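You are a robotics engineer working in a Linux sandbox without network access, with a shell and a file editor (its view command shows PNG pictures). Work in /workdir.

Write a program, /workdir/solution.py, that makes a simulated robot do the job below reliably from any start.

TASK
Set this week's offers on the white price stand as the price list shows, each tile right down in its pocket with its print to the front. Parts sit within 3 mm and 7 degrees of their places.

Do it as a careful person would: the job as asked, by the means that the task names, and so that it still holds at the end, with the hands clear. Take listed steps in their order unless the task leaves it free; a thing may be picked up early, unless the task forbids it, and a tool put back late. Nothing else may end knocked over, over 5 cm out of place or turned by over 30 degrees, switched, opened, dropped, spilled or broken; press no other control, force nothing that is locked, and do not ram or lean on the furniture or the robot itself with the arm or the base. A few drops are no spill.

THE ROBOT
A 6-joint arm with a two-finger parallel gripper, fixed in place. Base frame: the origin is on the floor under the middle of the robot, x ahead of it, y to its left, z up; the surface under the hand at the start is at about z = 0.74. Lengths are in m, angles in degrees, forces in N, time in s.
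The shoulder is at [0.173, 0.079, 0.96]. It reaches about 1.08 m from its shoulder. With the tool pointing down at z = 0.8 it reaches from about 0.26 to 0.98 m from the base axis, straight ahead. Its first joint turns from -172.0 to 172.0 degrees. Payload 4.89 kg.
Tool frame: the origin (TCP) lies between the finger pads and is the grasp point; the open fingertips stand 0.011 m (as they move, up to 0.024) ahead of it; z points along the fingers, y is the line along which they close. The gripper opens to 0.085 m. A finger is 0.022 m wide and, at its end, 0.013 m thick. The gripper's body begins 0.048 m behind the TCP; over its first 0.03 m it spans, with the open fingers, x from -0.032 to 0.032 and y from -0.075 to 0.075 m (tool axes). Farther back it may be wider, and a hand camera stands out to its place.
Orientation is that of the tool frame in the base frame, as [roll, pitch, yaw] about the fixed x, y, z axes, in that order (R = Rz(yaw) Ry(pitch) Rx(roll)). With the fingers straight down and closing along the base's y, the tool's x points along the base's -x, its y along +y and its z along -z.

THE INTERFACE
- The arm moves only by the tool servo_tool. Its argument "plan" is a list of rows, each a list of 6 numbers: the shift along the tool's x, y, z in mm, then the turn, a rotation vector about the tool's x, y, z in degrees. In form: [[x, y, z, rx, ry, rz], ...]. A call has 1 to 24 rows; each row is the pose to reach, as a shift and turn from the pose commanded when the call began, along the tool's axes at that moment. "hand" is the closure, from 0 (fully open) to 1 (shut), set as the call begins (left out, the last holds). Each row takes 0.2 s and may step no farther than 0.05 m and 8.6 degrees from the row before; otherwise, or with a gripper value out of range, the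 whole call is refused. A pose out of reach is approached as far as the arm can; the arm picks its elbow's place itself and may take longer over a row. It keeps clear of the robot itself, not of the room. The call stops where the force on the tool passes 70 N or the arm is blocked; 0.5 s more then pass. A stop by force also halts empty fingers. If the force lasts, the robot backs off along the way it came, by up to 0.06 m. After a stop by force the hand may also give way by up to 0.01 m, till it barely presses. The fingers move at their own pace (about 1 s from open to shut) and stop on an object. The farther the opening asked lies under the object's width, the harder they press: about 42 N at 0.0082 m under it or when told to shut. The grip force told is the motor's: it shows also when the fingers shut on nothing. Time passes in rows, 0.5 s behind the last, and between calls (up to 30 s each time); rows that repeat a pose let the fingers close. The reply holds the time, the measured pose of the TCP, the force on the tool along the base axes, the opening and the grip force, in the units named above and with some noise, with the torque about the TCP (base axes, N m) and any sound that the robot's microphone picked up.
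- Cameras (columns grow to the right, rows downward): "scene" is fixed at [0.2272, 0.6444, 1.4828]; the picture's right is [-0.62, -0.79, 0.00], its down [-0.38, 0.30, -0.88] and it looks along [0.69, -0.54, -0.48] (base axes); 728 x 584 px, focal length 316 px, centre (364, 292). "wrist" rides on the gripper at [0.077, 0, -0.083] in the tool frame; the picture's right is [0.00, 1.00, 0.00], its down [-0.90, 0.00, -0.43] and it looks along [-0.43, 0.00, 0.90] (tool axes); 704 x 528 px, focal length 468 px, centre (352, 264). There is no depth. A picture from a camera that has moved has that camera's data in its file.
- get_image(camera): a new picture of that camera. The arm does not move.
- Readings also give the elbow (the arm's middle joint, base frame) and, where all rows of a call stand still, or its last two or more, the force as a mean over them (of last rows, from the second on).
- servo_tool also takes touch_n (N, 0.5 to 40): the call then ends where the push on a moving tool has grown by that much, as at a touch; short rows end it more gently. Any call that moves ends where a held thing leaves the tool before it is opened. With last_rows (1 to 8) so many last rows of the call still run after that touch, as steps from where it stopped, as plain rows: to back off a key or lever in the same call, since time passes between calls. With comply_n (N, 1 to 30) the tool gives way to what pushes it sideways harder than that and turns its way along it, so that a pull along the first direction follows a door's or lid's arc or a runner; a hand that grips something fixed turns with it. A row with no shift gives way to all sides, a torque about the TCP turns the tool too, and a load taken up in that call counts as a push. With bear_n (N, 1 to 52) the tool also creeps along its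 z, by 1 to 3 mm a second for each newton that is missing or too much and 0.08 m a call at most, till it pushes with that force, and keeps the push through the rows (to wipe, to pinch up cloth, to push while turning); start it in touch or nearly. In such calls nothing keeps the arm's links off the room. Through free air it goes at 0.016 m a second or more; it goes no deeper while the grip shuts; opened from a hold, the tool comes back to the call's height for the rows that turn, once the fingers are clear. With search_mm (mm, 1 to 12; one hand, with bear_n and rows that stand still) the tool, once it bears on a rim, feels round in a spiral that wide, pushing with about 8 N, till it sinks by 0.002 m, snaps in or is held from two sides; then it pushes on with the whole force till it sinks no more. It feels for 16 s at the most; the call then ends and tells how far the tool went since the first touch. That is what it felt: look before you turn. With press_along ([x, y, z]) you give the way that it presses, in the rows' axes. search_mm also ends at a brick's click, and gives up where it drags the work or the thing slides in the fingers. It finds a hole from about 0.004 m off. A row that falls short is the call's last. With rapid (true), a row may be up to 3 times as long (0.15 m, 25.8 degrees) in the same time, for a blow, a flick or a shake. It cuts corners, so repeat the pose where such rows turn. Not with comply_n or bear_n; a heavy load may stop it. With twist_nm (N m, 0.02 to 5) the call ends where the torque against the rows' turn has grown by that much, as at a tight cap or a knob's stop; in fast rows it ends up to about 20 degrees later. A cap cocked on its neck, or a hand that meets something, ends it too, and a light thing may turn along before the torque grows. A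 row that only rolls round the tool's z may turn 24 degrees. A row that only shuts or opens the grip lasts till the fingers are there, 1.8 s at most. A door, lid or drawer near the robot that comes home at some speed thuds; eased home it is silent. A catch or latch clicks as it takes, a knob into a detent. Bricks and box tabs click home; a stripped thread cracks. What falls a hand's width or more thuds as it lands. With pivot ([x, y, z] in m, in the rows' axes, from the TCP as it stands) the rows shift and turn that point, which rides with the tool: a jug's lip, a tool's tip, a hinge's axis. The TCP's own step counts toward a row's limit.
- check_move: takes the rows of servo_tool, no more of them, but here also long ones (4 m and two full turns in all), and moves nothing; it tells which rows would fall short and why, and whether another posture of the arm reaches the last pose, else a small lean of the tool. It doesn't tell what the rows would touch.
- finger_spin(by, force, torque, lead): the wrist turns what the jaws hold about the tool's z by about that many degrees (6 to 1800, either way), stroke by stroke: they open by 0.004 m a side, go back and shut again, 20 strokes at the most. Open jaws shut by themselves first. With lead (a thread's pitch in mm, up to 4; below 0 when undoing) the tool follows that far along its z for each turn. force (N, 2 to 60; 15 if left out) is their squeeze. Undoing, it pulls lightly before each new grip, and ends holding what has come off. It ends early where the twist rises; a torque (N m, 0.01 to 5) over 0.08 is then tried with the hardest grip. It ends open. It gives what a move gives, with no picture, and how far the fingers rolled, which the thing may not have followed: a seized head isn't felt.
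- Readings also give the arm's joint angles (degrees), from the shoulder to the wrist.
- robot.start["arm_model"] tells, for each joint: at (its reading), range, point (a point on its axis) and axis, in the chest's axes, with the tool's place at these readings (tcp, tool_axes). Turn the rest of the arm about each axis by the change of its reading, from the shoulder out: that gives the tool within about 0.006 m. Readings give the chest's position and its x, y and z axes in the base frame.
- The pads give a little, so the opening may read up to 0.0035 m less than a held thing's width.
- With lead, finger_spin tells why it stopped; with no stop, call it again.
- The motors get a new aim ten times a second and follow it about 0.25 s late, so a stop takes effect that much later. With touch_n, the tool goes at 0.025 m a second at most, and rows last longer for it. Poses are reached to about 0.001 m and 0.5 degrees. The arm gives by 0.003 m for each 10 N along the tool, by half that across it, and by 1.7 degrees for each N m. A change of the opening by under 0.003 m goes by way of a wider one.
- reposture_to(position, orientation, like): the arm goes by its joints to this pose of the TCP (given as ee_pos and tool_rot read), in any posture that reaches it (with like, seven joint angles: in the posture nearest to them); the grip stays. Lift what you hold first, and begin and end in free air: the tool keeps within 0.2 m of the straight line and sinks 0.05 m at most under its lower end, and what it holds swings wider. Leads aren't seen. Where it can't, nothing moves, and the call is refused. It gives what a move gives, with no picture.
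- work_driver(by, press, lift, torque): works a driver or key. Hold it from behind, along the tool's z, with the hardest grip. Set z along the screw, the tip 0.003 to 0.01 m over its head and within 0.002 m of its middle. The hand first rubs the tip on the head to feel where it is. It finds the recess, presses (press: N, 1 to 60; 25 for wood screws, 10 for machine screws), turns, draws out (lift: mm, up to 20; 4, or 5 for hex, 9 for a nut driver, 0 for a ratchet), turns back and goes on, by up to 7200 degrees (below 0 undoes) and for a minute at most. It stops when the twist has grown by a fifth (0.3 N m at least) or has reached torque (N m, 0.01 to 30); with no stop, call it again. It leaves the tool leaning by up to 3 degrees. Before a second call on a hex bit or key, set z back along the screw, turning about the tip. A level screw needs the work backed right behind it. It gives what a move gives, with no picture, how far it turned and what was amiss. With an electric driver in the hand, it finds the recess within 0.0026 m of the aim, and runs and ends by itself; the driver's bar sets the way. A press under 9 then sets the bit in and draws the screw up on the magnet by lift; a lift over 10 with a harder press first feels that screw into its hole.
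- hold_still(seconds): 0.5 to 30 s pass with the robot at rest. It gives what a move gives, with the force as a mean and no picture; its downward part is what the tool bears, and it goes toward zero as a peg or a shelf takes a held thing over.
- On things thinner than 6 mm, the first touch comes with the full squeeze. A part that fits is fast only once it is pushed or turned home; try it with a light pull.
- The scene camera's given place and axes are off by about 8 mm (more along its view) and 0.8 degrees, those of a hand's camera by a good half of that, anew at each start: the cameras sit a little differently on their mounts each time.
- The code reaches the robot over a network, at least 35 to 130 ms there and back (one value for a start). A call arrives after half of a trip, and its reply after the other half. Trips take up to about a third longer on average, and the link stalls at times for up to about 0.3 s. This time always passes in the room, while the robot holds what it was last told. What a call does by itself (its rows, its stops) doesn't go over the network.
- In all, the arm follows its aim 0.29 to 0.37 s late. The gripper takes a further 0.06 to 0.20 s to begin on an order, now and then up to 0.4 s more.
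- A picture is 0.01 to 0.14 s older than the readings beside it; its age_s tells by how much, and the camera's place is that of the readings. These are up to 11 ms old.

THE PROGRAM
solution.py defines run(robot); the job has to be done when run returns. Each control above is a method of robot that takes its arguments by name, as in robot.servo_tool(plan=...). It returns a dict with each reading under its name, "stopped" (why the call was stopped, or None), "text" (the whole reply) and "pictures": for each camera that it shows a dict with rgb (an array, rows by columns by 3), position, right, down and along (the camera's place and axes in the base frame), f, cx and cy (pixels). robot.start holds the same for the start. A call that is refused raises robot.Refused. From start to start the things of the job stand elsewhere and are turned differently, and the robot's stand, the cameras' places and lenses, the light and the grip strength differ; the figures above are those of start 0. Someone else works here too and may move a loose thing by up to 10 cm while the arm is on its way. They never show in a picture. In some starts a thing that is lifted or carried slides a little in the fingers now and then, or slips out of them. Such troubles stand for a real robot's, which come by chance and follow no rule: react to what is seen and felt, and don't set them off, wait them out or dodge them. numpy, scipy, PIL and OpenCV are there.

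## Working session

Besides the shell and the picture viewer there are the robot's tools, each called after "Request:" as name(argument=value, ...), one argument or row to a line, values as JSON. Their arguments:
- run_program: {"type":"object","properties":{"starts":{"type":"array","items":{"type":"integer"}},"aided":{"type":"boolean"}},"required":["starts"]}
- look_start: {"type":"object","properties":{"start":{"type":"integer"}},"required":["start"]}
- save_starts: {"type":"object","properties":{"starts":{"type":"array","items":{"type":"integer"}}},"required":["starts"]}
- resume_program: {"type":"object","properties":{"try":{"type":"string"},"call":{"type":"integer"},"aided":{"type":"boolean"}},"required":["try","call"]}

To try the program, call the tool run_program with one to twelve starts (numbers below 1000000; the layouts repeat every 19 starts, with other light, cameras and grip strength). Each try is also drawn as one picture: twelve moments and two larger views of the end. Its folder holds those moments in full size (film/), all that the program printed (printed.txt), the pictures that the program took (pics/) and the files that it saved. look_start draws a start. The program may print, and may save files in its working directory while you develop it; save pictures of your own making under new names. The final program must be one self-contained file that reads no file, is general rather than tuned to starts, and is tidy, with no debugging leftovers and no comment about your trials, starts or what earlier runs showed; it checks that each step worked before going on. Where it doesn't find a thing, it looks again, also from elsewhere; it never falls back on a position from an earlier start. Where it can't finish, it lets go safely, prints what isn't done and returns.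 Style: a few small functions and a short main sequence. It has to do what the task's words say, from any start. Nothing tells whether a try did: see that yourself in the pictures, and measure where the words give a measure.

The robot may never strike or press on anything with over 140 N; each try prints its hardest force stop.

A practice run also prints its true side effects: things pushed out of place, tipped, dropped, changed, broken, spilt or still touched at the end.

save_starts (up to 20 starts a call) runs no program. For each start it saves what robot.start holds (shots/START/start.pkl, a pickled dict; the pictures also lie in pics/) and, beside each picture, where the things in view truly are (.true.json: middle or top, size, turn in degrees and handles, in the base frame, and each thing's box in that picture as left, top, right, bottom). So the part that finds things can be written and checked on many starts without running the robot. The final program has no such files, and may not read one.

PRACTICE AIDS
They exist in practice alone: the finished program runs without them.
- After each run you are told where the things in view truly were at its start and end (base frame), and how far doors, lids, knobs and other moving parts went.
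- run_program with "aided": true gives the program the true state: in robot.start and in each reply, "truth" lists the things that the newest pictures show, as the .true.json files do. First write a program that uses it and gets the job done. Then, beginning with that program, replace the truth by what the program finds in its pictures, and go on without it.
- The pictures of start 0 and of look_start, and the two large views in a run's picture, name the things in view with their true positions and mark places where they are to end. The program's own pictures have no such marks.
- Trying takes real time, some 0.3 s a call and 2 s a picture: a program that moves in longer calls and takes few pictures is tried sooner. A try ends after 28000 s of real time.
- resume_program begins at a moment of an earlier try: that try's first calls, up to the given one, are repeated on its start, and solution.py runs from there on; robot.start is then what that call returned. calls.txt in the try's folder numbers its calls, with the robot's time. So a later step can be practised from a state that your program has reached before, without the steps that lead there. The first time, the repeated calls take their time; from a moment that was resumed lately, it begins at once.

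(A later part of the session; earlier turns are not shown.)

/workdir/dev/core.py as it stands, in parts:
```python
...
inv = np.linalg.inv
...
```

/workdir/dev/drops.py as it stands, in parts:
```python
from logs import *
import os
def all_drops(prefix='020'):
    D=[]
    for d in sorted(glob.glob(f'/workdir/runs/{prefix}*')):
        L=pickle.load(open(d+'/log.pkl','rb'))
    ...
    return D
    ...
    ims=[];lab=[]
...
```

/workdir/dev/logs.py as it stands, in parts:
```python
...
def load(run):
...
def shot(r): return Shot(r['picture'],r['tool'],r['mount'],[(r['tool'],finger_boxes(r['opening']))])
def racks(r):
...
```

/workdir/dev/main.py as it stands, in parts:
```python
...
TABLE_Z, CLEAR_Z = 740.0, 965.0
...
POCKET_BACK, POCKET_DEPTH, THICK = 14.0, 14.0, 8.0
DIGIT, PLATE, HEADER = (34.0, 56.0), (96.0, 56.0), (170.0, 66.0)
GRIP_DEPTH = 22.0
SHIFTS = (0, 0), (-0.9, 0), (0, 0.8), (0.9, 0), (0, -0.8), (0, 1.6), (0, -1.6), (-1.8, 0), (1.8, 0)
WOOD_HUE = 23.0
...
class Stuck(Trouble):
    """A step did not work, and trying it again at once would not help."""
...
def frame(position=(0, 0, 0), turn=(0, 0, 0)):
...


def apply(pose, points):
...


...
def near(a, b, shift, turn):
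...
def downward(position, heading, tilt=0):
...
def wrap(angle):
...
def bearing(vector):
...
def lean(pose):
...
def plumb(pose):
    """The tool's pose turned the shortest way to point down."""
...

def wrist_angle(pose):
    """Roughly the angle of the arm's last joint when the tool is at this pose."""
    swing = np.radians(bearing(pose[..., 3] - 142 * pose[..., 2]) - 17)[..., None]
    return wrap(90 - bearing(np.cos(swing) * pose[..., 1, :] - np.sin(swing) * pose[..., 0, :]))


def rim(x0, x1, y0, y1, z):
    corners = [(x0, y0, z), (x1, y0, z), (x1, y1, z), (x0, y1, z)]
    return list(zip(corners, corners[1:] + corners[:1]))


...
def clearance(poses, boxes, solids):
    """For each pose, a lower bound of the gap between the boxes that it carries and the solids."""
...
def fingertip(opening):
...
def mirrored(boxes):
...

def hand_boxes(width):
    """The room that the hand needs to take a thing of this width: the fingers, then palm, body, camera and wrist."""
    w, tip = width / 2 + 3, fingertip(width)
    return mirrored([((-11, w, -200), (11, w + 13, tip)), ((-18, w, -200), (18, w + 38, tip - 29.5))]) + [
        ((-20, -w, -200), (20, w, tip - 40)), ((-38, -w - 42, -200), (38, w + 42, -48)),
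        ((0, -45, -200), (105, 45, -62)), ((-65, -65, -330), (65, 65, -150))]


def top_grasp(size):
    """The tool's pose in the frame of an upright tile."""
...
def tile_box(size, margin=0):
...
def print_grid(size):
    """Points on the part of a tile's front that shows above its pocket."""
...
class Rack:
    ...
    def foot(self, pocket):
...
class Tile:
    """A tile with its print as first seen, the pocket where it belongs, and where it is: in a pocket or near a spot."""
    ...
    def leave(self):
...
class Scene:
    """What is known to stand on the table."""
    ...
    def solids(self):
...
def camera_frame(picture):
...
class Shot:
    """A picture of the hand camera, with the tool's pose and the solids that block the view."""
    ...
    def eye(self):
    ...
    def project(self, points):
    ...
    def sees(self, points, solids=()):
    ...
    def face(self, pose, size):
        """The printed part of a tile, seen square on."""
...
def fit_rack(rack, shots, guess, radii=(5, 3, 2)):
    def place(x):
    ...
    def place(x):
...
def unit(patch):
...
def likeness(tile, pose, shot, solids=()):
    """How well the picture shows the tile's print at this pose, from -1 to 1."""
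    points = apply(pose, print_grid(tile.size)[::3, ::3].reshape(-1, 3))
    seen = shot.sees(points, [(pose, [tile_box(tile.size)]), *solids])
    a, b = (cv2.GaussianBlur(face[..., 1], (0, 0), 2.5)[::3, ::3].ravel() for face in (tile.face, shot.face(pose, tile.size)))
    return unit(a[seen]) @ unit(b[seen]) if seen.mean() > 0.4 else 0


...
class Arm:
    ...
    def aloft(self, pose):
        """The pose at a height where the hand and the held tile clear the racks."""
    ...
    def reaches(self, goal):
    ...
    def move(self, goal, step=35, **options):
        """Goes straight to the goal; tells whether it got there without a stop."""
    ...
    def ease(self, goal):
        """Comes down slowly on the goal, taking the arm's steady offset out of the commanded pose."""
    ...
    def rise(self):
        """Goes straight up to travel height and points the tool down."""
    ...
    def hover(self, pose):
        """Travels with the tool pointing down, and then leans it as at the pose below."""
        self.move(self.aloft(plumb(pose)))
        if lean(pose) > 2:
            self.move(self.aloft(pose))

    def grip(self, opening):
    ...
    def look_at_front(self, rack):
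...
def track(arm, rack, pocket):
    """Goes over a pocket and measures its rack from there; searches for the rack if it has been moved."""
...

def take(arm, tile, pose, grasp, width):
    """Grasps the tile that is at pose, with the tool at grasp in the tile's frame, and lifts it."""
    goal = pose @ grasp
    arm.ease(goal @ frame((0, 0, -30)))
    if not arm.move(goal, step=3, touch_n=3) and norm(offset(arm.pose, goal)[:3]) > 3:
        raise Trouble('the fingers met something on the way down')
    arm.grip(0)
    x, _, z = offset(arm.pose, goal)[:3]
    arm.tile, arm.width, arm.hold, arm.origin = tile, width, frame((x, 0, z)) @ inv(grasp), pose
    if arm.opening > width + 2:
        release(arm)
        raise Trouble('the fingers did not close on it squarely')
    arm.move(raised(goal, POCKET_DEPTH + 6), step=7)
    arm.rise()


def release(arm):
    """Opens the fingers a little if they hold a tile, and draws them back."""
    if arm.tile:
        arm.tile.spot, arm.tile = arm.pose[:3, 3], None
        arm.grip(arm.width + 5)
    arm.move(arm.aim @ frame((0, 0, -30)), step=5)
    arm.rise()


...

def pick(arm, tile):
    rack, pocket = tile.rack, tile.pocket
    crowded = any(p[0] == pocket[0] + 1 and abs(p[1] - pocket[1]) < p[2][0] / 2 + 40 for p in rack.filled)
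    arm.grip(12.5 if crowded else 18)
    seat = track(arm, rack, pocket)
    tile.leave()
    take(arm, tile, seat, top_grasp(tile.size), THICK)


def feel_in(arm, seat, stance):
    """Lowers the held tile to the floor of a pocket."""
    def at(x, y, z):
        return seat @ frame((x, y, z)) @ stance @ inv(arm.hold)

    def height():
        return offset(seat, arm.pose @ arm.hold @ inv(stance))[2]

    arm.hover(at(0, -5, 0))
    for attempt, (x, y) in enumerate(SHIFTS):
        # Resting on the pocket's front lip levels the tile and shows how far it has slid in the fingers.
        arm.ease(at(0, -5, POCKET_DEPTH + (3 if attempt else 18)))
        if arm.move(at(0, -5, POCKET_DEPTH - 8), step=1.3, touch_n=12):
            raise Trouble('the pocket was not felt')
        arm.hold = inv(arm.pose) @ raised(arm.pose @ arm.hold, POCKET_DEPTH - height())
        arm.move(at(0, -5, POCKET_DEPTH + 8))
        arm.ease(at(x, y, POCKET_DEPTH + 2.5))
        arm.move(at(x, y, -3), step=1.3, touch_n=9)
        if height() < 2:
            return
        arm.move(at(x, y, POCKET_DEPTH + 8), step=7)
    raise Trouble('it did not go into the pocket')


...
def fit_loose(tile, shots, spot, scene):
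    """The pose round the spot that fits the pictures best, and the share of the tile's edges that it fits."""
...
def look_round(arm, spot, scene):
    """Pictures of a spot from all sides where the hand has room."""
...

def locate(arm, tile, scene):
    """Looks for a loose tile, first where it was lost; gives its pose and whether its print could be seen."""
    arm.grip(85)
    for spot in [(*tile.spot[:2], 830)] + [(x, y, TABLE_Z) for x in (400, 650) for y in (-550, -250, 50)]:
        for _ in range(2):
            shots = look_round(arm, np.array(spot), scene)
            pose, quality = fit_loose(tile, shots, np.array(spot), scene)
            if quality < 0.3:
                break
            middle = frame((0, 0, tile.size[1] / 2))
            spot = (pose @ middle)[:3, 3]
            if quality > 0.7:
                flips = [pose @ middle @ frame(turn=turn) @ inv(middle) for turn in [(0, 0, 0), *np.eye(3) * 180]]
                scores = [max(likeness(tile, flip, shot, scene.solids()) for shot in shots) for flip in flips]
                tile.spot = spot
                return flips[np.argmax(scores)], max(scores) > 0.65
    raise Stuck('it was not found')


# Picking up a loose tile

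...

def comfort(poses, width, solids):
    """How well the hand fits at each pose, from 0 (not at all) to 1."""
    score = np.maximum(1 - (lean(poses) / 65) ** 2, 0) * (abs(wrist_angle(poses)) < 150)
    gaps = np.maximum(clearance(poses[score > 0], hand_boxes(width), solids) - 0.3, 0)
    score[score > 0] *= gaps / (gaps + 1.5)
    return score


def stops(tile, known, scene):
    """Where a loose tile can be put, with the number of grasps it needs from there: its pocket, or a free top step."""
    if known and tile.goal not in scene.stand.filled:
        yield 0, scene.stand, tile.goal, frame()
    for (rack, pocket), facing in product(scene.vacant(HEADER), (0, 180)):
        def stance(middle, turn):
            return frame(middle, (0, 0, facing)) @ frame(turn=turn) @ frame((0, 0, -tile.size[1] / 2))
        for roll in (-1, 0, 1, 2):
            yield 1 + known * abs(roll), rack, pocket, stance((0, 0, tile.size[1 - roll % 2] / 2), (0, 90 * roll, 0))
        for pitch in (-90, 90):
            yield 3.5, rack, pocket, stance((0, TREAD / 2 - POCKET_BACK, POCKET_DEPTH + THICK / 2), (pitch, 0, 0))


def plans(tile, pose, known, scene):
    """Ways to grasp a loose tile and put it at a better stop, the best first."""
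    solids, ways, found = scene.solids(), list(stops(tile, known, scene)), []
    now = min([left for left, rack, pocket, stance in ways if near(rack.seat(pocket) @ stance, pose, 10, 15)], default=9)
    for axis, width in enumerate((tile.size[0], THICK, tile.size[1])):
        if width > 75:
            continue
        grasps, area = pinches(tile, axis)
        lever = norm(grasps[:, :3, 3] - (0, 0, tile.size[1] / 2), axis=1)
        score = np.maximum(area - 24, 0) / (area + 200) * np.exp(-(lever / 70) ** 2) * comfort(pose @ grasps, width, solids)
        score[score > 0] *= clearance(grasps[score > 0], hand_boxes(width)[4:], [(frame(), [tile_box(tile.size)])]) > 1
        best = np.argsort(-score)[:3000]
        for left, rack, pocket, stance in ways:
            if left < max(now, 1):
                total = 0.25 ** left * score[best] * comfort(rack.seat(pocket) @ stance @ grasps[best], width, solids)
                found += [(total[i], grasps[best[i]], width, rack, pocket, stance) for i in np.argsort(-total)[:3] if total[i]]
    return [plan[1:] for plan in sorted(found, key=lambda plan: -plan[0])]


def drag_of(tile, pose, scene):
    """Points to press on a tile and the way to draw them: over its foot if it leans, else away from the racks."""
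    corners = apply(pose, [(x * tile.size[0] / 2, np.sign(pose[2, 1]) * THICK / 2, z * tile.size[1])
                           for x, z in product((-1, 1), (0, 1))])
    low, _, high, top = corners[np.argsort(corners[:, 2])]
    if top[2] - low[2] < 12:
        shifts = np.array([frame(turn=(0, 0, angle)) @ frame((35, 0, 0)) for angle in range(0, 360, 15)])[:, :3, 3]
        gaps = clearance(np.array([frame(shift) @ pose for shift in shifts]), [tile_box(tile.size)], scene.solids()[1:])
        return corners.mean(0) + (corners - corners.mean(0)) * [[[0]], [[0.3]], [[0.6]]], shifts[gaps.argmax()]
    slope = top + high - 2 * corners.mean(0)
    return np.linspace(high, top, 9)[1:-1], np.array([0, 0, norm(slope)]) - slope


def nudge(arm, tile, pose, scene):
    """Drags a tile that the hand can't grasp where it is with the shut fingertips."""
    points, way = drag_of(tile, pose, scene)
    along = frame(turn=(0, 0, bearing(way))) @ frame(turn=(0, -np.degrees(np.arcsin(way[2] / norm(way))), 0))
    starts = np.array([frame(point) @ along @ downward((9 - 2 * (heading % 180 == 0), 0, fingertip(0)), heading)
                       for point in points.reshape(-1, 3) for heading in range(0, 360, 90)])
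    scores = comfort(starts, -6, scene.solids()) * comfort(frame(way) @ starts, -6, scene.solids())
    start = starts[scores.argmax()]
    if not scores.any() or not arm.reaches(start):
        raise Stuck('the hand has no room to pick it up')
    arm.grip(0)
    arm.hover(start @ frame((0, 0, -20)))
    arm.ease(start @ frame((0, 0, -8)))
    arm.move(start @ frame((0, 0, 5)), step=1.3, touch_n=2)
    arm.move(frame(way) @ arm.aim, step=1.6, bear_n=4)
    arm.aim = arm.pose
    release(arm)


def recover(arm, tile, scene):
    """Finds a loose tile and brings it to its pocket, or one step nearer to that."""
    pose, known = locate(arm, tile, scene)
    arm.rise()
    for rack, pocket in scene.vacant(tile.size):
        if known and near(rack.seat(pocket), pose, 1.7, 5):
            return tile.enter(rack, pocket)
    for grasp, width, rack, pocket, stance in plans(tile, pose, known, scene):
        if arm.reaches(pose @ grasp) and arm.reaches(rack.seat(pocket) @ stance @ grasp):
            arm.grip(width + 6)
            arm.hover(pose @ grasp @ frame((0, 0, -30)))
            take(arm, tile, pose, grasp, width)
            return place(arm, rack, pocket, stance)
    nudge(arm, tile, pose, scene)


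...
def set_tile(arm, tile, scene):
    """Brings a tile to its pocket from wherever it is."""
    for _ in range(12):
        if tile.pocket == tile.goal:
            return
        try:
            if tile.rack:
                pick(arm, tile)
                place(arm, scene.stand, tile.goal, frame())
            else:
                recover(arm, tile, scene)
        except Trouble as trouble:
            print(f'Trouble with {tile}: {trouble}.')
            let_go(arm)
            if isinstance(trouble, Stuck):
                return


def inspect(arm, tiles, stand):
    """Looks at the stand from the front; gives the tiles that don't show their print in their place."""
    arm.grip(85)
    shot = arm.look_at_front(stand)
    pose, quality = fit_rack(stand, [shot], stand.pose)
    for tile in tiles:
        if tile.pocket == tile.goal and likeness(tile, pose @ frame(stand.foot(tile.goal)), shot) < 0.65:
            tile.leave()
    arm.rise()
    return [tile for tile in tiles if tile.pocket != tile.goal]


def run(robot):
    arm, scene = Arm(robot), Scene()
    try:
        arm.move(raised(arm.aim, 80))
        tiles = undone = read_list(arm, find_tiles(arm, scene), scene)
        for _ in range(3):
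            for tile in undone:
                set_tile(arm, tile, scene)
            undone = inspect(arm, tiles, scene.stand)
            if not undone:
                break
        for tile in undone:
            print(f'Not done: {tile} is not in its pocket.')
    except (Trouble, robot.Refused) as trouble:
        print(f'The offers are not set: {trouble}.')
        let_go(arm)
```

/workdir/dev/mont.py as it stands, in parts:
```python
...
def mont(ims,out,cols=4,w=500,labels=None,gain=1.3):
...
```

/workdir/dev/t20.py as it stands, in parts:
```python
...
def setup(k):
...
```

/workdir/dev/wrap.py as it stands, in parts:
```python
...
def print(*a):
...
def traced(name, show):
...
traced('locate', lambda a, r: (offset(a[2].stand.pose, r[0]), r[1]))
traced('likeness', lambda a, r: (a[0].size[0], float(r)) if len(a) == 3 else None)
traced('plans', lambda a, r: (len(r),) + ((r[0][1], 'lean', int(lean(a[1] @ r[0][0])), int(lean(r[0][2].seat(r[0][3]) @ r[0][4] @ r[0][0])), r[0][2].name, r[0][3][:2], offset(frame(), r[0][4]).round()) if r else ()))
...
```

```bash
cd /workdir/dev; python3 rs.py 022 | cut -c1-900
```

```text
== 022_start13
 ok ok ok
D digit2,+34 lost@115 | #24 q0.92 [34, -38, 65] t39 e1.2 w34 12>26 goal ok ok ok
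D digit3,+90 lost@223 | #36 q0.82 [124, 259, 4] t90 e0.9 ? w34 37>53 top lip+1.2 ok | #43 q0.82 [-1, 64, 138] t0 e1.0 w8 0>0 goal F14 F12 ok
D heade4,+0 lost@338 | #51 q0.87 [-132, -266, 96] t10 e0.7 w8 9>0 top ok
D namep1,-86 lost@396 | #59 q0.78 [-88, -205, 68] t0 e1.0 w8 0>0 goal ok ok !!the fingers met something on the way down. call 470 | #69 q0.92 [-69, -231, 54] t10 e1.0 w8 14>10 goal ok
== 022_start2
 ok ok ok ok ok
D digit3,+34 lost@163 | #28 q0.84 [32, 8, 110] t0 e0.8 w8 1>1 goal ok ok ok
D namep1,-86 lost@262 | #40 q0.45 [-362, -19, 70] t10 e8.5 | #46 q0.92 [-361, -18, 55] t10 e0.8 w8 9>0 goal ok ok
D namep3,-86 lost@362 | #57 q0.91 [-87, 7, 110] t0 e1.1 w8 9>9 goal ok
== 022_start5
 ok ok ok ok ok ok ok ok ok
D namep2,-86 lost@252 | #35 q0.83 [-298, -90, 26] t0 e1.2 w8 0>0 goal ok ok
== 022_start8
 ok
D digit1,+34 lost@63 | #19 q0.94 [420, -46, 20] t27 e0.8 w8 60>3 top[ 28 0 17 0 -90 0 ] UNREACH UNREACH UNREACH UNREACH UNREACH UNREACH nudged | #25 q0.94 [421, -46, 20] t25 e0.5 w8 49>15 top[ 28 0 17 0 -90 0 ] UNREACH UNREACH UNREACH UNREACH UNREACH UNREACH nudged | #31 q0.93 [422, -45, 20] t28 e0.8 w8 51>10 top[ 28 0 17 0 -90 0 ] UNREACH UNREACH UNREACH UNREACH UNREACH UNREACH nudged | #37 q0.92 [422, -45, 20] t29 e1.4 w8 57>4 top[ 28 0 17 0 -90 0 ] UNREACH UNREACH UNREACH UNREACH UNREACH UNREACH nudged | #43 q0.9 [396, -48, 69] t27 e0.6 w8 52>10 top[ 28 0 17 0 -90 0 ] UNREACH UNREACH UNREACH UNREACH UNREACH UNREACH nudged | #49 q0.93 [420, -46, 19] t27 e0.8 w8 57>6 top[ 28 0 17 0 -90 0 ] UNREACH UNREACH UNREACH UNREACH UNREACH UNREACH nudged | #55 q0.91 [420, -45, 20] t25 e0.7 w8 56>8 top[ 28 0 17 0 -90 0 ] UNREACH UNREACH UNREACH UNREACH UNREACH UNREACH nudged | #61 q0.93 [421, -46, 
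D digit1,+90 lost@475 | #88 q0.97 [179, -45, 4] t90 e0.9 NOPLAN !!the hand has no room to pick it up. call 492 lip+6.5 ok
D digit2,+90 lost@533 | #97 q0.87 [174, 11, 4] t90 e1.0 NOPLAN !!the hand has no room to pick it up. call 550
D digit3,+34 lost@567 | #104 q0.89 [243, 2, 68] t0 e0.9 w8 0>0 goal lip+2.9 ok
D digit3,+90 lost@624 | #112 q0.92 [181, -49, 12] t90 e0.9 ? NOPLAN !!the hand has no room to pick it up. call 641 ok ok
D namep2,-86 lost@704 | #123 q0.9 [-273, -87, 73] t142 e1.3 ? w8 38>0 top ok | #130 q0.93 [-312, 9, 96] t180 e1.3 ? NOPLAN nudged | #136 q0.95 [-313, 9, 96] t180 e1.2 ? NOPLAN nudged | #142 q0.97 [-313, 9, 96] t180 e0.3 ? NOPLAN nudged | #148 q0.94 [-313, 8, 96] t180 e0.9 ? NOPLAN nudged | #154 q0.97 [-314, 8, 96] t180 e0.6 ? NOPLAN nudged | #160 q0.98 [-314, 8, 96] t180 e0.9 ? NOPLAN nudged | #166 q0.95 [-314, 8, 96] t180 e0.8 ? NOPLAN nudged | #172 q0.97 [-315, 8, 96] t180 e0.7 ? NOPLAN nudged | #178 q0.9 [-315, 8, 96] t180 e0.9 ? NOPLAN nudged | #184 q0.98 [-315, 8, 96] t180 e0.9 ? NOPLAN nudged ok | #193 q0.9 [159, 3, 12] t90 e0.9 ? NOPLAN !!the hand has no room to pick it up. call 1037 | #199 q0.89 [181, -49, 12] t90 e0.9 ? NOPLAN !!the hand has no room to pick it up. call 1055 | #205 q0.9 [159, 3, 12] t90 e0.8 ? NOPLAN !!the hand has no room to pick it up. call 1073 | #211 q0.97 [-
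```

```bash
cd /workdir/dev; grep check ../runs/022_start8/out.txt | head -6 | cut -c1-420; grep check ../runs/022_start8/out.txt | cut -c1-420 | sed 's/[0-9.]\+/N/g' | sort | uniq -c | sort -rn | head -5;  python3 rs.py 022_start8 | grep "digit1,+34" | cut -c900-; python3 logs.py 022_start8 16,86,125,126,127,128,129,130 4 400
```

```text
  check would fall short: row 3, 4, 5, 6 (row 3: joint 3 at its end (1 is at the shoulder); short by 0.041 m and 27.0 degrees; no clear posture reaches the last pose from here; it does with the tool turned by [-21.0, -12.0, -17.0] degrees about the base axes)
  check would fall short: row 3, 4, 5, 6 (row 3: joint 3 at its end (1 is at the shoulder); short by 0.041 m and 27.0 degrees; no clear posture reaches the last pose from here; it does with the tool turned by [-21.0, -12.0, -17.0] degrees about the base axes)
  check would fall short: row 3, 4, 5, 6 (row 3: joint 3 at its end (1 is at the shoulder); short by 0.035 m and 24.0 degrees; no clear posture reaches the last pose from here; it does with the tool turned by [-21.0, -13.0, -17.0] degrees about the base axes)
  check would fall short: row 3, 4, 5, 6 (row 3: joint 3 at its end (1 is at the shoulder); short by 0.035 m and 24.0 degrees; no clear posture reaches the last pose from here; it does with the tool turned by [-21.0, -13.0, -17.0] degrees about the base axes)
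  check would fall short: row 3, 4, 5, 6 (row 3: joint 3 at its end (1 is at the shoulder); short by 0.041 m and 26.0 degrees; no clear posture reaches the last pose from here; it does with the tool turned by [-21.0, -12.0, -17.0] degrees about the base axes)
  check would fall short: row 3, 4, 5, 6 (row 3: joint 3 at its end (1 is at the shoulder); short by 0.041 m and 26.0 degrees; no clear posture reaches the last pose from here; it does with the tool turned by [-21.0, -12.0, -17.0] degrees about the base axes)
     50   check would fall short: row N, N, N, N (row N: joint N at its end (N is at the shoulder); short by N m and N degrees; no clear posture reaches the last pose from here; it does with the tool turned by [-N, -N, -N] degrees about the base axes)
      4   check would fall short: row N, N, N, N (row N: joint N at its end (N is at the shoulder); short by N m and N degrees; no clear posture reaches the last pose from here; it does with the tool turned by [N, -N, -N] degrees about the base axes)
 19] t28 e0.6 w8 58>4 top[ 28 0 17 0 -90 0 ] UNREACH UNREACH UNREACH UNREACH UNREACH UNREACH nudged | #67 q0.94 [421, -46, 20] t28 e0.5 w8 57>5 top[ 28 0 17 0 -90 0 ] UNREACH UNREACH UNREACH UNREACH UNREACH UNREACH nudged | #73 q0.95 [422, -46, 20] t27 e1.3 w8 19>7 goal !!something was in the way. call 405 | #80 q0.91 [396, -50, 69] t30 e1.1 w8 11>18 goal ok
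```

View /workdir/pics/a.png

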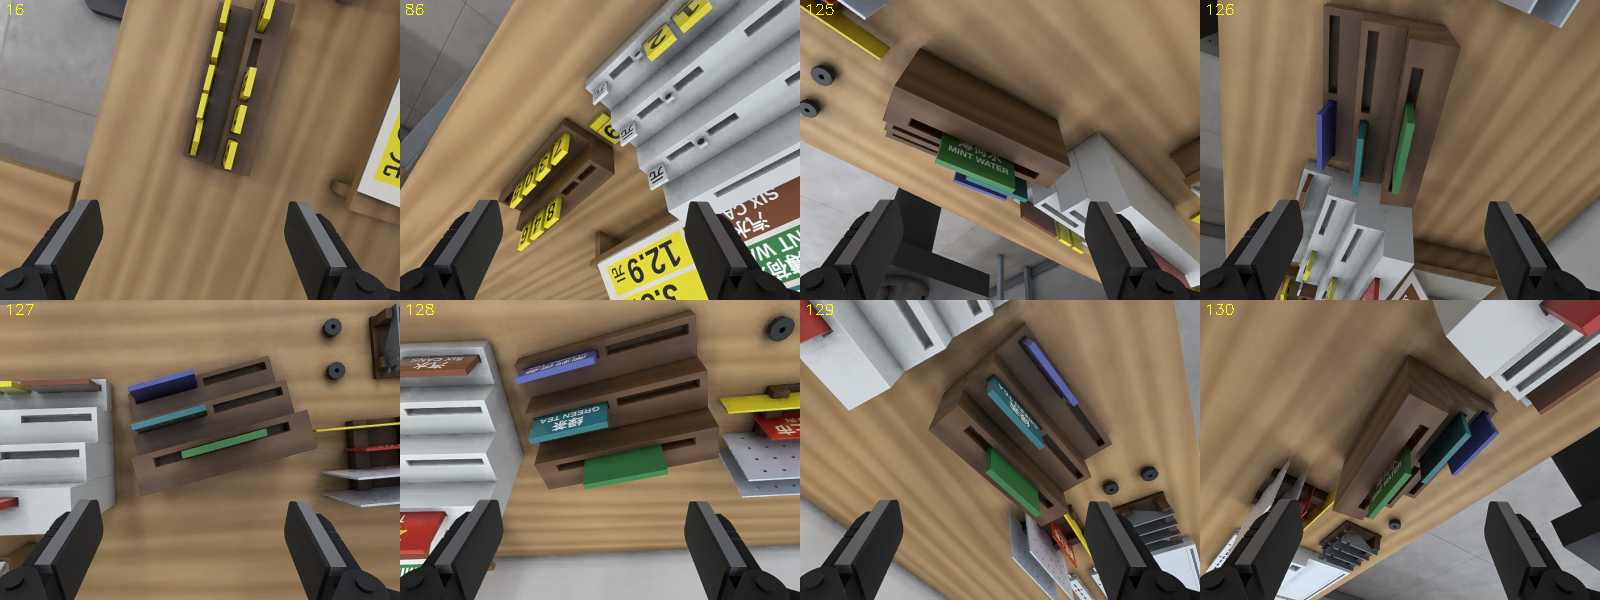

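```bash
cd /workdir/dev; cat > ld.py <<'EOF'
import os; os.environ['OMP_NUM_THREADS']='1';os.environ['OPENBLAS_NUM_THREADS']='1'
from logs import *
import time, multiprocessing as mp
cv2.setNumThreads(0)
def case(L,i):
    r=L[i];d=r['loose'];sc=Scene();sc.stand,*sc.holders=sc.racks=racks(r);sc.white,sc.price_list=r['white'],r['price_list']
    tile=Tile.__new__(Tile);tile.__dict__.update(d['tile'])
    return sc,tile,d,[shot(x) for x in L[i-d['n']+1:i+1]]
EOF
cat > t23.py <<'EOF'
from ld import *
L=load('022_start8');sc,tile,d,shots=case(L,130);pose=d['pose']
middle = frame((0, 0, tile.size[1] / 2));ims=[tile.face]
for turn in [(0, 0, 0), *np.eye(3) * 180]:
    f=pose @ middle @ frame(turn=turn) @ inv(middle)
    pts=apply(f, print_grid(tile.size)[::3, ::3].reshape(-1, 3))
    print(turn,[round(float(likeness(tile,f,s,sc.solids())),2) for s in shots],[s.sees(pts,[(f,[tile_box(tile.size)]),*sc.solids()]).mean().round(2) for s in shots])
    ims+=[shots[0].face(f,tile.size),shots[-1].face(f,tile.size)]
mont([np.clip(i,0,255).astype('u1') for i in ims],'/workdir/pics/a.png',3,400,list(range(9)),1.2)
for s in (0,2,3,7,12,13,14,17):
    st=pickle.load(open(f'/workdir/shots/{s}/start.pkl','rb'));print(st['chest position'],st['arm_model']['point'][0])
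EOF
python3 t23.py
```

```text
(0, 0, 0) [0.0, 0.41, -0.36, 0.55, 0.54, 0.0] [np.float64(0.0), np.float64(1.0), np.float64(1.0), np.float64(1.0), np.float64(1.0), np.float64(0.0)]
[180.   0.   0.] [0.22, 0.0, 0.0, 0.0, 0.0, 0.21] [np.float64(0.68), np.float64(0.0), np.float64(0.0), np.float64(0.0), np.float64(0.0), np.float64(0.68)]
[  0. 180.   0.] [0.0, -0.53, -0.03, -0.53, -0.52, 0.0] [np.float64(0.0), np.float64(0.68), np.float64(0.68), np.float64(0.68), np.float64(0.68), np.float64(0.0)]
[  0.   0. 180.] [0.21, 0.0, 0.0, 0.0, 0.0, 0.23] [np.float64(1.0), np.float64(0.03), np.float64(0.3), np.float64(0.0), np.float64(0.0), np.float64(1.0)]
[0.0001, -0.0001, 0.96] [0.06, 0.0, 0.0]
[0.0001, 0.0002, 0.9599] [0.06, 0.0, 0.0]
[0.0001, 0.0, 0.9599] [0.06, 0.0, 0.0]
[0.0001, -0.0, 0.9602] [0.06, 0.0, 0.0]
[-0.0001, -0.0001, 0.9601] [0.06, 0.0, 0.0]
[0.0002, 0.0001, 0.9601] [0.06, 0.0, 0.0]
[-0.0001, 0.0, 0.9602] [0.06, 0.0, 0.0]
[-0.0, 0.0, 0.9599] [0.06, 0.0, 0.0]
```

View /workdir/pics/a.png

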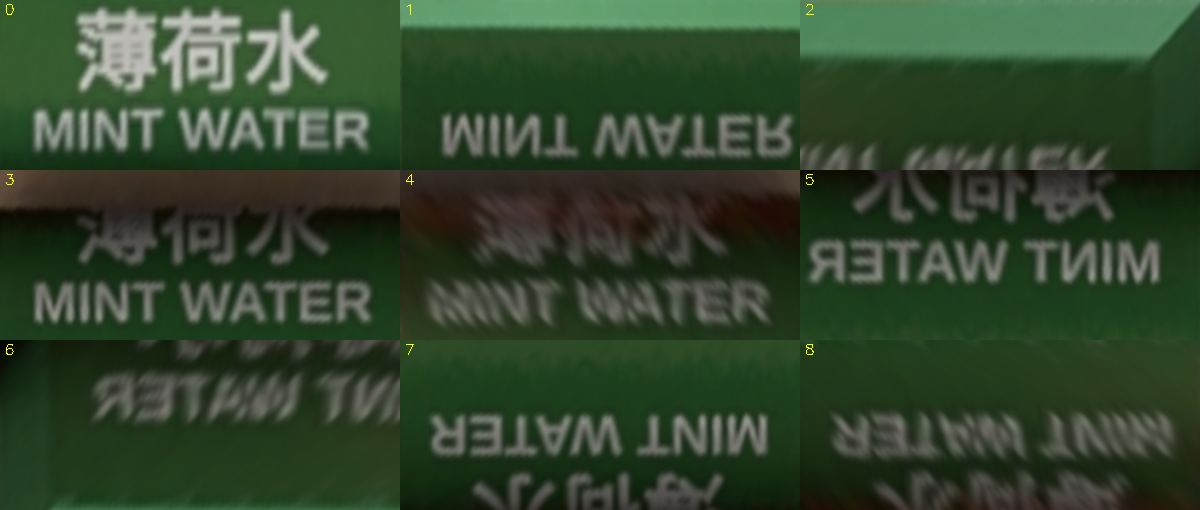

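```bash
cd /workdir/dev; cat > t24.py <<'EOF'
from ld import *
def lk(tile,pose,shot,solids,s1,s2):
    points = apply(pose, print_grid(tile.size)[::3, ::3].reshape(-1, 3))
    seen = shot.sees(points, [(pose, [tile_box(tile.size)]), *solids])
    if seen.mean()<=.4: return [0]*len(s1)
    fs=[np.log(np.maximum(f[...,1],0)+10) for f in (tile.face, shot.face(pose, tile.size))];out=[]
    for p,q in zip(s1,s2):
        a,b=((cv2.GaussianBlur(f,(0,0),p)-cv2.GaussianBlur(f,(0,0),q))[::3,::3].ravel() for f in fs)
        out.append(unit(a[seen])@unit(b[seen]))
    return out
S=((2.5,2.5,1.5,2),(7,14,5,4))
def ev(sc,tile,pose,shots):
    middle = frame((0, 0, tile.size[1] / 2));so=sc.solids()
    F=[pose @ middle @ frame(turn=turn) @ inv(middle) for turn in [(0, 0, 0), *np.eye(3) * 180]]
    R=np.array([np.max([lk(tile,f,s,so,*S) for s in shots],0) for f in F]);old=np.array([max(likeness(tile,f,s,so) for s in shots) for f in F])
    R=np.sort(np.c_[old,R],0)[::-1][:2]
    return ' | '.join(f'{a:.2f} {b:.2f}' for a,b in R.T)
for run,I in (('022_start8',(19,88,112,123,130,193)),('022_start13',(24,36,43,51,59)),('022_start2',(28,46,57)),('021_start3',(44,56,118,125,131))):
    L=load(run)
    for i in I:
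        sc,tile,d,shots=case(L,i);print(run[4:],i,tile.size[0],ev(sc,tile,d['pose'],shots))
import t20
for k in (0,1,4,6,16,23,27,28,29,32,34,35,40,41,44,45):
    sc,tile,d,shots=t20.setup(k);print(k,d['name'][:12],ev(sc,tile,t20.P[k][0],shots))
EOF
python3 t24.py
```

```text
start8 19 34.0 0.97 0.35 | 0.97 0.25 | 0.98 0.39 | 0.94 0.16 | 0.94 0.14
start8 88 34.0 0.86 0.36 | 0.98 0.33 | 0.97 0.30 | 0.96 0.32 | 0.96 0.32
start8 112 34.0 0.26 0.00 | 0.13 0.06 | 0.04 0.03 | 0.11 0.06 | 0.10 0.06
start8 123 96.0 0.41 0.00 | 0.09 0.02 | 0.10 0.09 | 0.06 0.01 | 0.06 0.01
start8 130 96.0 0.55 0.23 | 0.91 0.27 | 0.85 0.48 | 0.90 0.12 | 0.90 0.10
start8 193 34.0 0.25 0.00 | 0.10 0.06 | 0.07 0.04 | 0.11 0.06 | 0.11 0.06
start13 24 34.0 0.90 0.36 | 0.95 0.41 | 0.96 0.40 | 0.92 0.41 | 0.92 0.41
start13 36 34.0 0.21 0.00 | 0.11 0.08 | 0.19 0.07 | 0.12 0.00 | 0.12 0.00
start13 43 34.0 0.98 0.27 | 0.95 0.13 | 0.96 0.10 | 0.93 0.18 | 0.92 0.19
start13 51 170.0 0.99 0.22 | 0.99 0.09 | 0.99 0.16 | 0.98 0.05 | 0.98 0.05
start13 59 96.0 0.96 0.12 | 0.98 0.11 | 0.99 0.12 | 0.98 0.07 | 0.97 0.07
start2 28 34.0 0.88 0.44 | 0.96 0.17 | 0.96 0.26 | 0.95 0.15 | 0.95 0.15
start2 46 96.0 0.98 0.38 | 0.98 0.07 | 0.98 0.09 | 0.96 0.09 | 0.96 0.09
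start2 57 96.0 0.85 0.51 | 0.94 0.28 | 0.94 0.40 | 0.91 0.16 | 0.91 0.15
start3 44 34.0 0.87 0.30 | 0.98 0.24 | 0.98 0.26 | 0.96 0.19 | 0.96 0.18
start3 56 34.0 0.88 0.42 | 0.98 0.26 | 0.97 0.32 | 0.97 0.19 | 0.96 0.18
start3 118 170.0 0.49 0.13 | 0.08 0.05 | 0.15 0.05 | 0.04 0.02 | 0.05 0.01
start3 125 170.0 0.93 0.18 | 0.90 0.07 | 0.92 0.11 | 0.86 0.04 | 0.86 0.04
start3 131 170.0 0.95 0.22 | 0.96 0.06 | 0.96 0.11 | 0.94 0.03 | 0.94 0.03
0 number one t 0.42 0.00 | 0.22 0.06 | 0.11 0.10 | 0.26 0.04 | 0.28 0.04
1 number nine  0.98 0.33 | 0.96 0.22 | 0.97 0.26 | 0.95 0.22 | 0.95 0.22
4 six cans nam 0.84 0.04 | 0.97 0.13 | 0.96 0.16 | 0.96 0.05 | 0.96 0.05
6 number one t 0.93 0.33 | 0.97 0.12 | 0.98 0.28 | 0.96 0.05 | 0.96 0.04
16 mint water n 0.95 0.00 | 0.97 0.00 | 0.97 0.00 | 0.94 0.00 | 0.94 0.00
23 number one t 0.28 0.00 | 0.18 0.00 | 0.07 0.00 | 0.22 0.00 | 0.23 0.01
27 six cans nam 0.22 0.00 | 0.10 0.08 | 0.18 0.18 | 0.04 0.03 | 0.03 0.02
28 green tea na 0.22 0.20 | 0.05 0.04 | 0.15 0.07 | 0.02 0.02 | 0.02 0.02
29 number one t 0.86 0.24 | 0.92 0.13 | 0.92 0.13 | 0.89 0.09 | 0.89 0.09
32 six cans nam 0.91 0.06 | 0.90 0.00 | 0.93 0.00 | 0.85 0.02 | 0.84 0.03
34 number one t 0.01 0.00 | 0.09 0.03 | 0.00 0.00 | 0.11 0.00 | 0.11 0.00
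35 number nine  0.97 0.31 | 0.95 0.23 | 0.96 0.24 | 0.92 0.24 | 0.91 0.24
40 number one t 0.93 0.16 | 0.96 0.04 | 0.97 0.06 | 0.95 0.02 | 0.95 0.01
41 number nine  0.59 0.31 | 0.94 0.21 | 0.94 0.20 | 0.90 0.23 | 0.89 0.23
44 six cans nam 0.95 0.34 | 0.94 0.34 | 0.95 0.48 | 0.92 0.19 | 0.92 0.16
45 green tea na 0.91 0.02 | 0.97 0.06 | 0.96 0.00 | 0.96 0.11 | 0.96 0.12
```

```bash
cd /workdir/dev; python3 - <<'EOF'
s=open('main.py').read()
def rep(a,b,c=1):
    global s
    assert s.count(a)==c,(s.count(a),a)
    s=s.replace(a,b)
def cut(a,b,new=''):
    global s
    assert s.count(a)==1,(s.count(a),a)
    i=s.index(a);j=s.index(b,i) if b else len(s)
    s=s[:i]+new+s[j:]
rep("GRIP_DEPTH = 22.0\n","GRIP_DEPTH, PLAY = 22.0, 4.5\nSHOULDER, WRIST = (60, 0, 960), 242.0\n")
cut('def wrist_angle(','def rim(','''def outstretch(pose):
    """The way from the arm's shoulder to its wrist when the tool is at this pose."""
    return pose[..., :3, 3] - WRIST * pose[..., :3, 2] - SHOULDER


def wrist_angle(pose):
    """Roughly the angle of the arm's last joint when the tool is at this pose."""
    swing = np.radians(bearing(outstretch(pose)) - 14)[..., None]
    return wrap(90 - bearing(np.cos(swing) * pose[..., 1, :] - np.sin(swing) * pose[..., 0, :]))


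''')
cut('def hand_boxes(','    return mirrored([((-11','''def hand_boxes(opening):
    """The room that the hand takes at this opening: the fingers, then palm, body, camera and wrist."""
    w, tip = opening / 2, fingertip(opening - PLAY)
''')
rep("((-18, w, -200), (18, w + 38, tip - 29.5))","((-18, w, -200), (18, w + 37.6, tip - 29.5))")
rep("    a, b = (cv2.GaussianBlur(face[..., 1], (0, 0), 2.5)[::3, ::3].ravel() for face in (tile.face, shot.face(pose, tile.size)))\n",
"""    faces = (np.log(face[..., 1].clip(0) + 10) for face in (tile.face, shot.face(pose, tile.size)))
    a, b = ((cv2.GaussianBlur(face, (0, 0), 2.5) - cv2.GaussianBlur(face, (0, 0), 7))[::3, ::3].ravel() for face in faces)
""")
cut('def take(','    if not arm.move(goal, step=3','''def take(arm, tile, pose, grasp, width, scene):
    """Grasps the tile that is at pose, with the tool at grasp in the tile's frame, and lifts it."""
    goal = pose @ grasp
    roomy = [play for play in (7, 10) if clearance(goal[None], hand_boxes(width + play), scene.solids()) > 1.5]
    arm.grip(width + max(roomy, default=PLAY))
    arm.hover(goal @ frame((0, 0, -30)))
    arm.ease(goal @ frame((0, 0, -30)))
''')
cut('def pick(','def feel_in(','''def pick(arm, tile, scene):
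    seat = track(arm, tile.rack, tile.pocket)
    tile.leave()
    take(arm, tile, seat, top_grasp(tile.size), THICK, scene)


''')
rep("pick(arm, tile)\n","pick(arm, tile, scene)\n")
rep('''            arm.grip(width + 6)
            arm.hover(pose @ grasp @ frame((0, 0, -30)))
            take(arm, tile, pose, grasp, width)
''','''            take(arm, tile, pose, grasp, width, scene)
''')
rep("arm.grip(arm.width + 5)","arm.grip(arm.width + PLAY)")
rep('''        """Travels with the tool pointing down, and then leans it as at the pose below."""
        self.move(self.aloft(plumb(pose)))
        if lean(pose) > 2:
            self.move(self.aloft(pose))
''','''        """Travels with the tool pointing down, and then leans it as at the pose below."""
        for goal in self.aloft(plumb(pose)), self.aloft(pose):
            if not near(self.aim, goal, 10, 2):
                self.move(goal)
''')
cut('def comfort(','def stops(','''def comfort(poses, opening, solids):
    """How well the arm and the hand fit at each pose, from 0 (not at all) to 1."""
    score = np.maximum(1 - (lean(poses) / 65) ** 2, 0)
    score *= (abs(wrist_angle(poses)) < 150) & (norm(outstretch(poses), axis=1) < 920 - lean(poses))
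    gaps = np.maximum(clearance(poses[score > 0], hand_boxes(opening), solids) - 0.3, 0)
    score[score > 0] *= gaps / (gaps + 1.5)
    return score


''')
rep("comfort(pose @ grasps, width, solids)","comfort(pose @ grasps, width + PLAY, solids)")
rep("grasps[best], width, solids)","grasps[best], width + PLAY, solids)")
rep("hand_boxes(width)[4:]","hand_boxes(width + PLAY)[4:]")
cut('def drag_of(','def recover(','''def drag_of(tile, pose, scene):
    """Points to press on a tile and the way to draw them: over its foot if it leans, else out into the open."""
    side = np.sign(pose[2, 1]) * THICK / 2
    corners = apply(pose, [(x * tile.size[0] / 2, side, z * tile.size[1]) for x, z in product((-1, 1), (0, 1))])
    middle, (high, top) = corners.mean(0), corners[np.argsort(corners[:, 2])[2:]]
    if top[2] > middle[2] + 6:
        slope = top + high - 2 * middle
        return np.linspace(high, top, 9)[1:-1], np.array([0, 0, norm(slope)]) - slope
    ways = [apply(frame(turn=(0, 0, angle)), (35, 0, 0)) for angle in range(0, 360, 10)]
    close, far = (clearance(np.array([frame(k * way) @ pose for way in ways]), [tile_box(tile.size)], scene.solids()[1:])
                  for k in (1, 3))
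    return np.vstack([middle, (corners + middle) / 2]), ways[np.argmax(far + 20 * np.minimum(close, 3))]


def nudge(arm, tile, pose, scene):
    """Drags a tile that the hand can't grasp where it is with the shut fingertips."""
    points, way = drag_of(tile, pose, scene)
    along = frame(turn=(0, 0, bearing(way))) @ frame(turn=(0, -np.degrees(np.arcsin(way[2] / norm(way))), 0))
    options = list(product(points, ((0, 0), (0, 30), (0, -30), (30, 0), (-30, 0)), range(0, 360, 30)))
    starts = np.array([frame(point) @ along @ frame(turn=(*tilt, 0)) @ downward((8, 0, fingertip(0)), heading)
                       for point, tilt, heading in options])
    scores = comfort(starts, 0, scene.solids()) * comfort(frame(way) @ starts, 0, scene.solids())
    scores *= [0.1 if any(tilt) else 1 for _, tilt, _ in options]
    start = starts[scores.argmax()]
    if norm(way) < 8 or not scores.any() or not arm.reaches(start):
        raise Stuck('the hand has no room to pick it up')
    press = -along[:3, 2]
    arm.grip(0)
    arm.hover(frame(-15 * press) @ start)
    arm.ease(frame(-15 * press) @ start)
    arm.move(frame(5 * press) @ start, step=1.3, touch_n=2)
    arm.move(frame(way) @ arm.aim, step=1.7, bear_n=4, press_along=(press @ start[:3, :3]).tolist())
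    arm.aim = arm.pose
    release(arm)


''')
cut('def locate(','# Picking up a loose tile','''def right_way_round(tile, pose, shots, solids):
    """The pose turned over so that the print matches, and whether any print was seen. A near plumb tile is made plumb."""
    middle, tilt = frame((0, 0, tile.size[1] / 2)), np.degrees(pose[2, 1])
    flips = [pose @ middle @ frame(turn=turn) for turn in [(0, 0, 0), *np.eye(3) * 180]]
    scores = [max(likeness(tile, flip @ inv(middle), shot, solids) for shot in shots) for flip in flips]
    best = flips[np.argmax(scores)]
    if abs(tilt) < 5:
        best = best @ frame(turn=np.degrees(best[2, 1]) * np.cross(best[2, :3], (0, 1, 0)))
    return best @ inv(middle), max(scores) > 0.65


def locate(arm, tile, scene):
    """Looks for a loose tile, first where it was lost; gives its pose and whether its print could be seen."""
    arm.grip(85)
    for spot in [(*tile.spot[:2], 830)] + [(x, y, TABLE_Z) for x in (450, 700) for y in (-550, -250, 50)]:
        for _ in range(2):
            shots = look_round(arm, np.array(spot), scene)
            pose, quality = fit_loose(tile, shots, np.array(spot), scene)
            if quality < 0.3:
                break
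            spot = apply(pose, (0, 0, tile.size[1] / 2))
            if quality > 0.7:
                tile.spot = spot
                return right_way_round(tile, pose, shots, scene.solids())
    raise Stuck('it was not found')


''')
rep("near(rack.seat(pocket), pose, 1.7, 5)","near(rack.seat(pocket), pose, 2, 4)")
cut('def inspect(','    arm.rise()\n    return [tile','''def inspect(arm, tiles, stand):
    """Looks at the stand from the front; gives the tiles that don't show their print in their place."""
    arm.grip(85)
    shot = arm.look_at_front(stand)
    pose, _ = fit_rack(stand, [shot], stand.pose)
    for tile in tiles:
        seats = [pose @ frame(stand.foot(tile.goal), (tilt, 0, 0)) for tilt in (-2, 0, 2)]
        if tile.pocket == tile.goal and max(likeness(tile, seat, shot) for seat in seats) < 0.65:
            tile.leave()
''')
rep("    for _ in range(12):\n        if tile.pocket","    for _ in range(10):\n        if tile.pocket")
rep("        for _ in range(3):\n            for tile in undone","        for _ in range(2):\n            for tile in undone")
open('main.py','w').write(s)
w=open('wrap.py').read()
w=w.replace("traced('likeness', lambda a, r: (a[0].size[0], float(r)) if len(a) == 3 else None)","""LK = []
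def _lk(a, r):
    if len(a) == 3: LK.append(float(r))
    if len(LK) == 3: m = max(LK); LK.clear(); return a[0].size[0], m
traced('likeness', _lk)""")
open('wrap.py','w').write(w)
EOF
git commit -qam b -q 2>/dev/null || git -c user.name=a -c user.email=a@b commit -qam b
cat > t25.py <<'EOF'
from ld import *
import main
class A:
    def __getattr__(s,k):
        def f(*a,**kw):
            if k=='hover': print('     nudge lean',lean(a[0]).round(),end=' ')
            return True
        return f
    aim=pose=np.eye(4);tile=None
def go(a):
    run,i=a;L=load(run);sc,tile,d,shots=case(L,i)
    pose,known=right_way_round(tile,d['pose'],shots,sc.solids());out=f'{run} {i} {pose[2,1]:.3f} {d["pose"][2,1]:.3f} {known}'
    for _ in range(5):
        F=plans(tile,pose,known,sc)
        if not F:
            pts,way=drag_of(tile,pose,sc)
            try: nudge(A(),tile,pose,sc)
            except Stuck: out+=' STUCK';break
            out+=f' | drag {apply(inv(sc.stand.pose),sc.stand.pose[:3,3]+way).round()}'
            if way[2]: break
            pose=frame(way)@pose;continue
        g,w,rack,pocket,st=F[0]
        done=pocket==tile.goal and np.allclose(st,frame())
        out+=f" | w{w:.0f} {lean(pose@g):.0f}>{lean(rack.seat(pocket)@st@g):.0f} {'goal' if done else 'flat' if abs(st[2,1])>.5 else 'up%.0f'%st[2,2]}"
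        if done: break
        pose,known=rack.seat(pocket)@st,known or st[2,1]<.5
    return out
print('\n'.join(mp.Pool(2).map(go,[('022_start8',19),('022_start8',88),('022_start8',97),('022_start8',130),('021_start0',55),('022_start13',69)],1)))
EOF
python3 t25.py
```

```text
     nudge lean 0.0 022_start8 19 -0.000 -0.055 True | w8 17>10 goal
022_start8 88 -1.000 -1.000 True STUCK
022_start8 97 -1.000 -1.000 True STUCK
022_start8 130 -0.000 0.000 True | w8 42>48 up0 | w8 52>38 goal
021_start0 55 -1.000 1.000 True | drag [ 3. 35.  0.] | w34 1>1 flat | w34 39>51 goal
022_start13 69 0.178 -0.178 True | w8 15>11 goalbash: git: command not found
```

```bash
cd /workdir/dev; cp main.py main_v3.py; ls ../runs/022_start8/film; python3 - <<'EOF'
import sys; sys.path.insert(0,'/workdir/dev')
from logs import *
ims=[]
for s in (0,2,3,7,12,13,14,17):
    st=pickle.load(open(f'/workdir/shots/{s}/start.pkl','rb'));p=st['pictures']['scene']
    sh=Shot(p,camera_frame(p),np.eye(4),[])
    T=frame(np.array(st['ee_pos'])*1000);T[:3,:3]=Rotation.from_euler('xyz',st['tool_rot'],degrees=True).as_matrix()
    c=sh.project(apply(T,(20,0,-80)));k=norm(apply(T,(0,0,-80))-sh.eye)/p['f']
    sc=k*1.0
    M=np.float32([[sc,0,200-c[0]*sc],[0,sc,200-c[1]*sc]])
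    im=cv2.warpAffine(p['rgb'],M,(400,400),flags=cv2.INTER_CUBIC);im=np.uint8(255*(im/255)**.6)
    for a,b in hand_boxes(85)[5:7]:
        a=np.array(a,float);a[2]=max(a[2],-110)
        E=rim(a[0],b[0],a[1],b[1],a[2])+rim(a[0],b[0],a[1],b[1],b[2])
        for e in E:
            q=(sh.project(apply(T,np.array(e)))-c)*sc+200;cv2.line(im,tuple(q[0].astype(int)),tuple(q[1].astype(int)),(255,60,60),1)
    ims.append(im)
mont(ims,'/workdir/pics/a.png',4,400,(0,2,3,7,12,13,14,17),1.0)
EOF
```

```text
00_0s.png
01_94s.png
02_154s.png
03_387s.png
04_791s.png
05_1214s.png
06_1499s.png
07_2048s.png
08_2860s.png
09_3731s.png
10_4139s.png
11_4619s.png
```

View /workdir/pics/a.png

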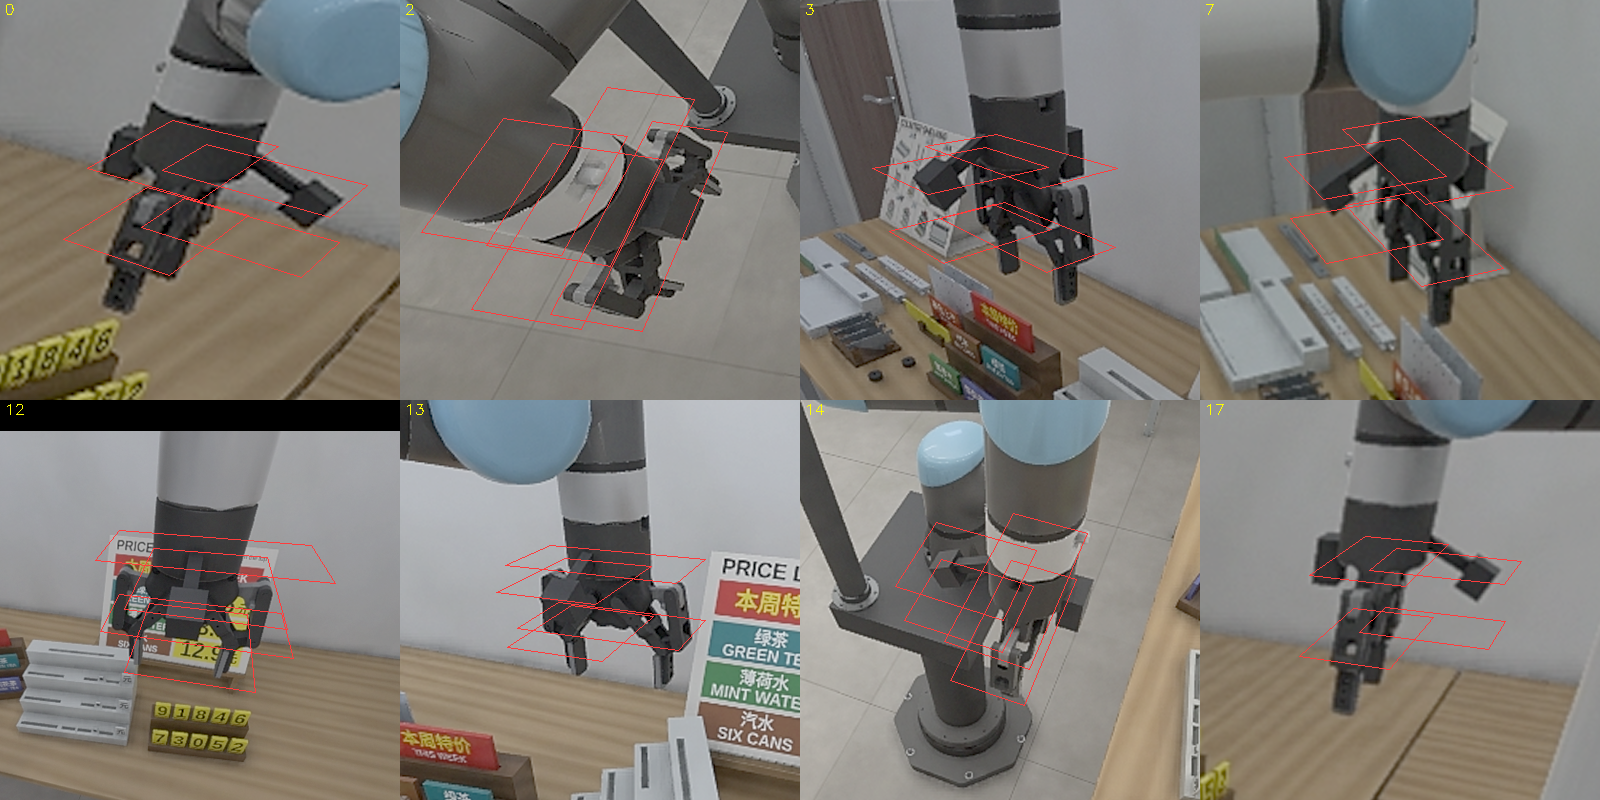

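```bash
cd /workdir/dev; python3 - <<'EOF'
import sys; sys.path.insert(0,'/workdir/dev')
from logs import *
F=sorted(glob.glob('/workdir/runs/022_start5/film/*.png'))[2:10]+sorted(glob.glob('/workdir/runs/022_start2/film/*.png'))[2:6]
ims=[cv2.imread(f)[...,::-1] for f in F];print(ims[0].shape)
mont(ims,'/workdir/pics/a.png',4,400,range(12),1.0)
EOF
```

```text
(400, 640, 3)
```

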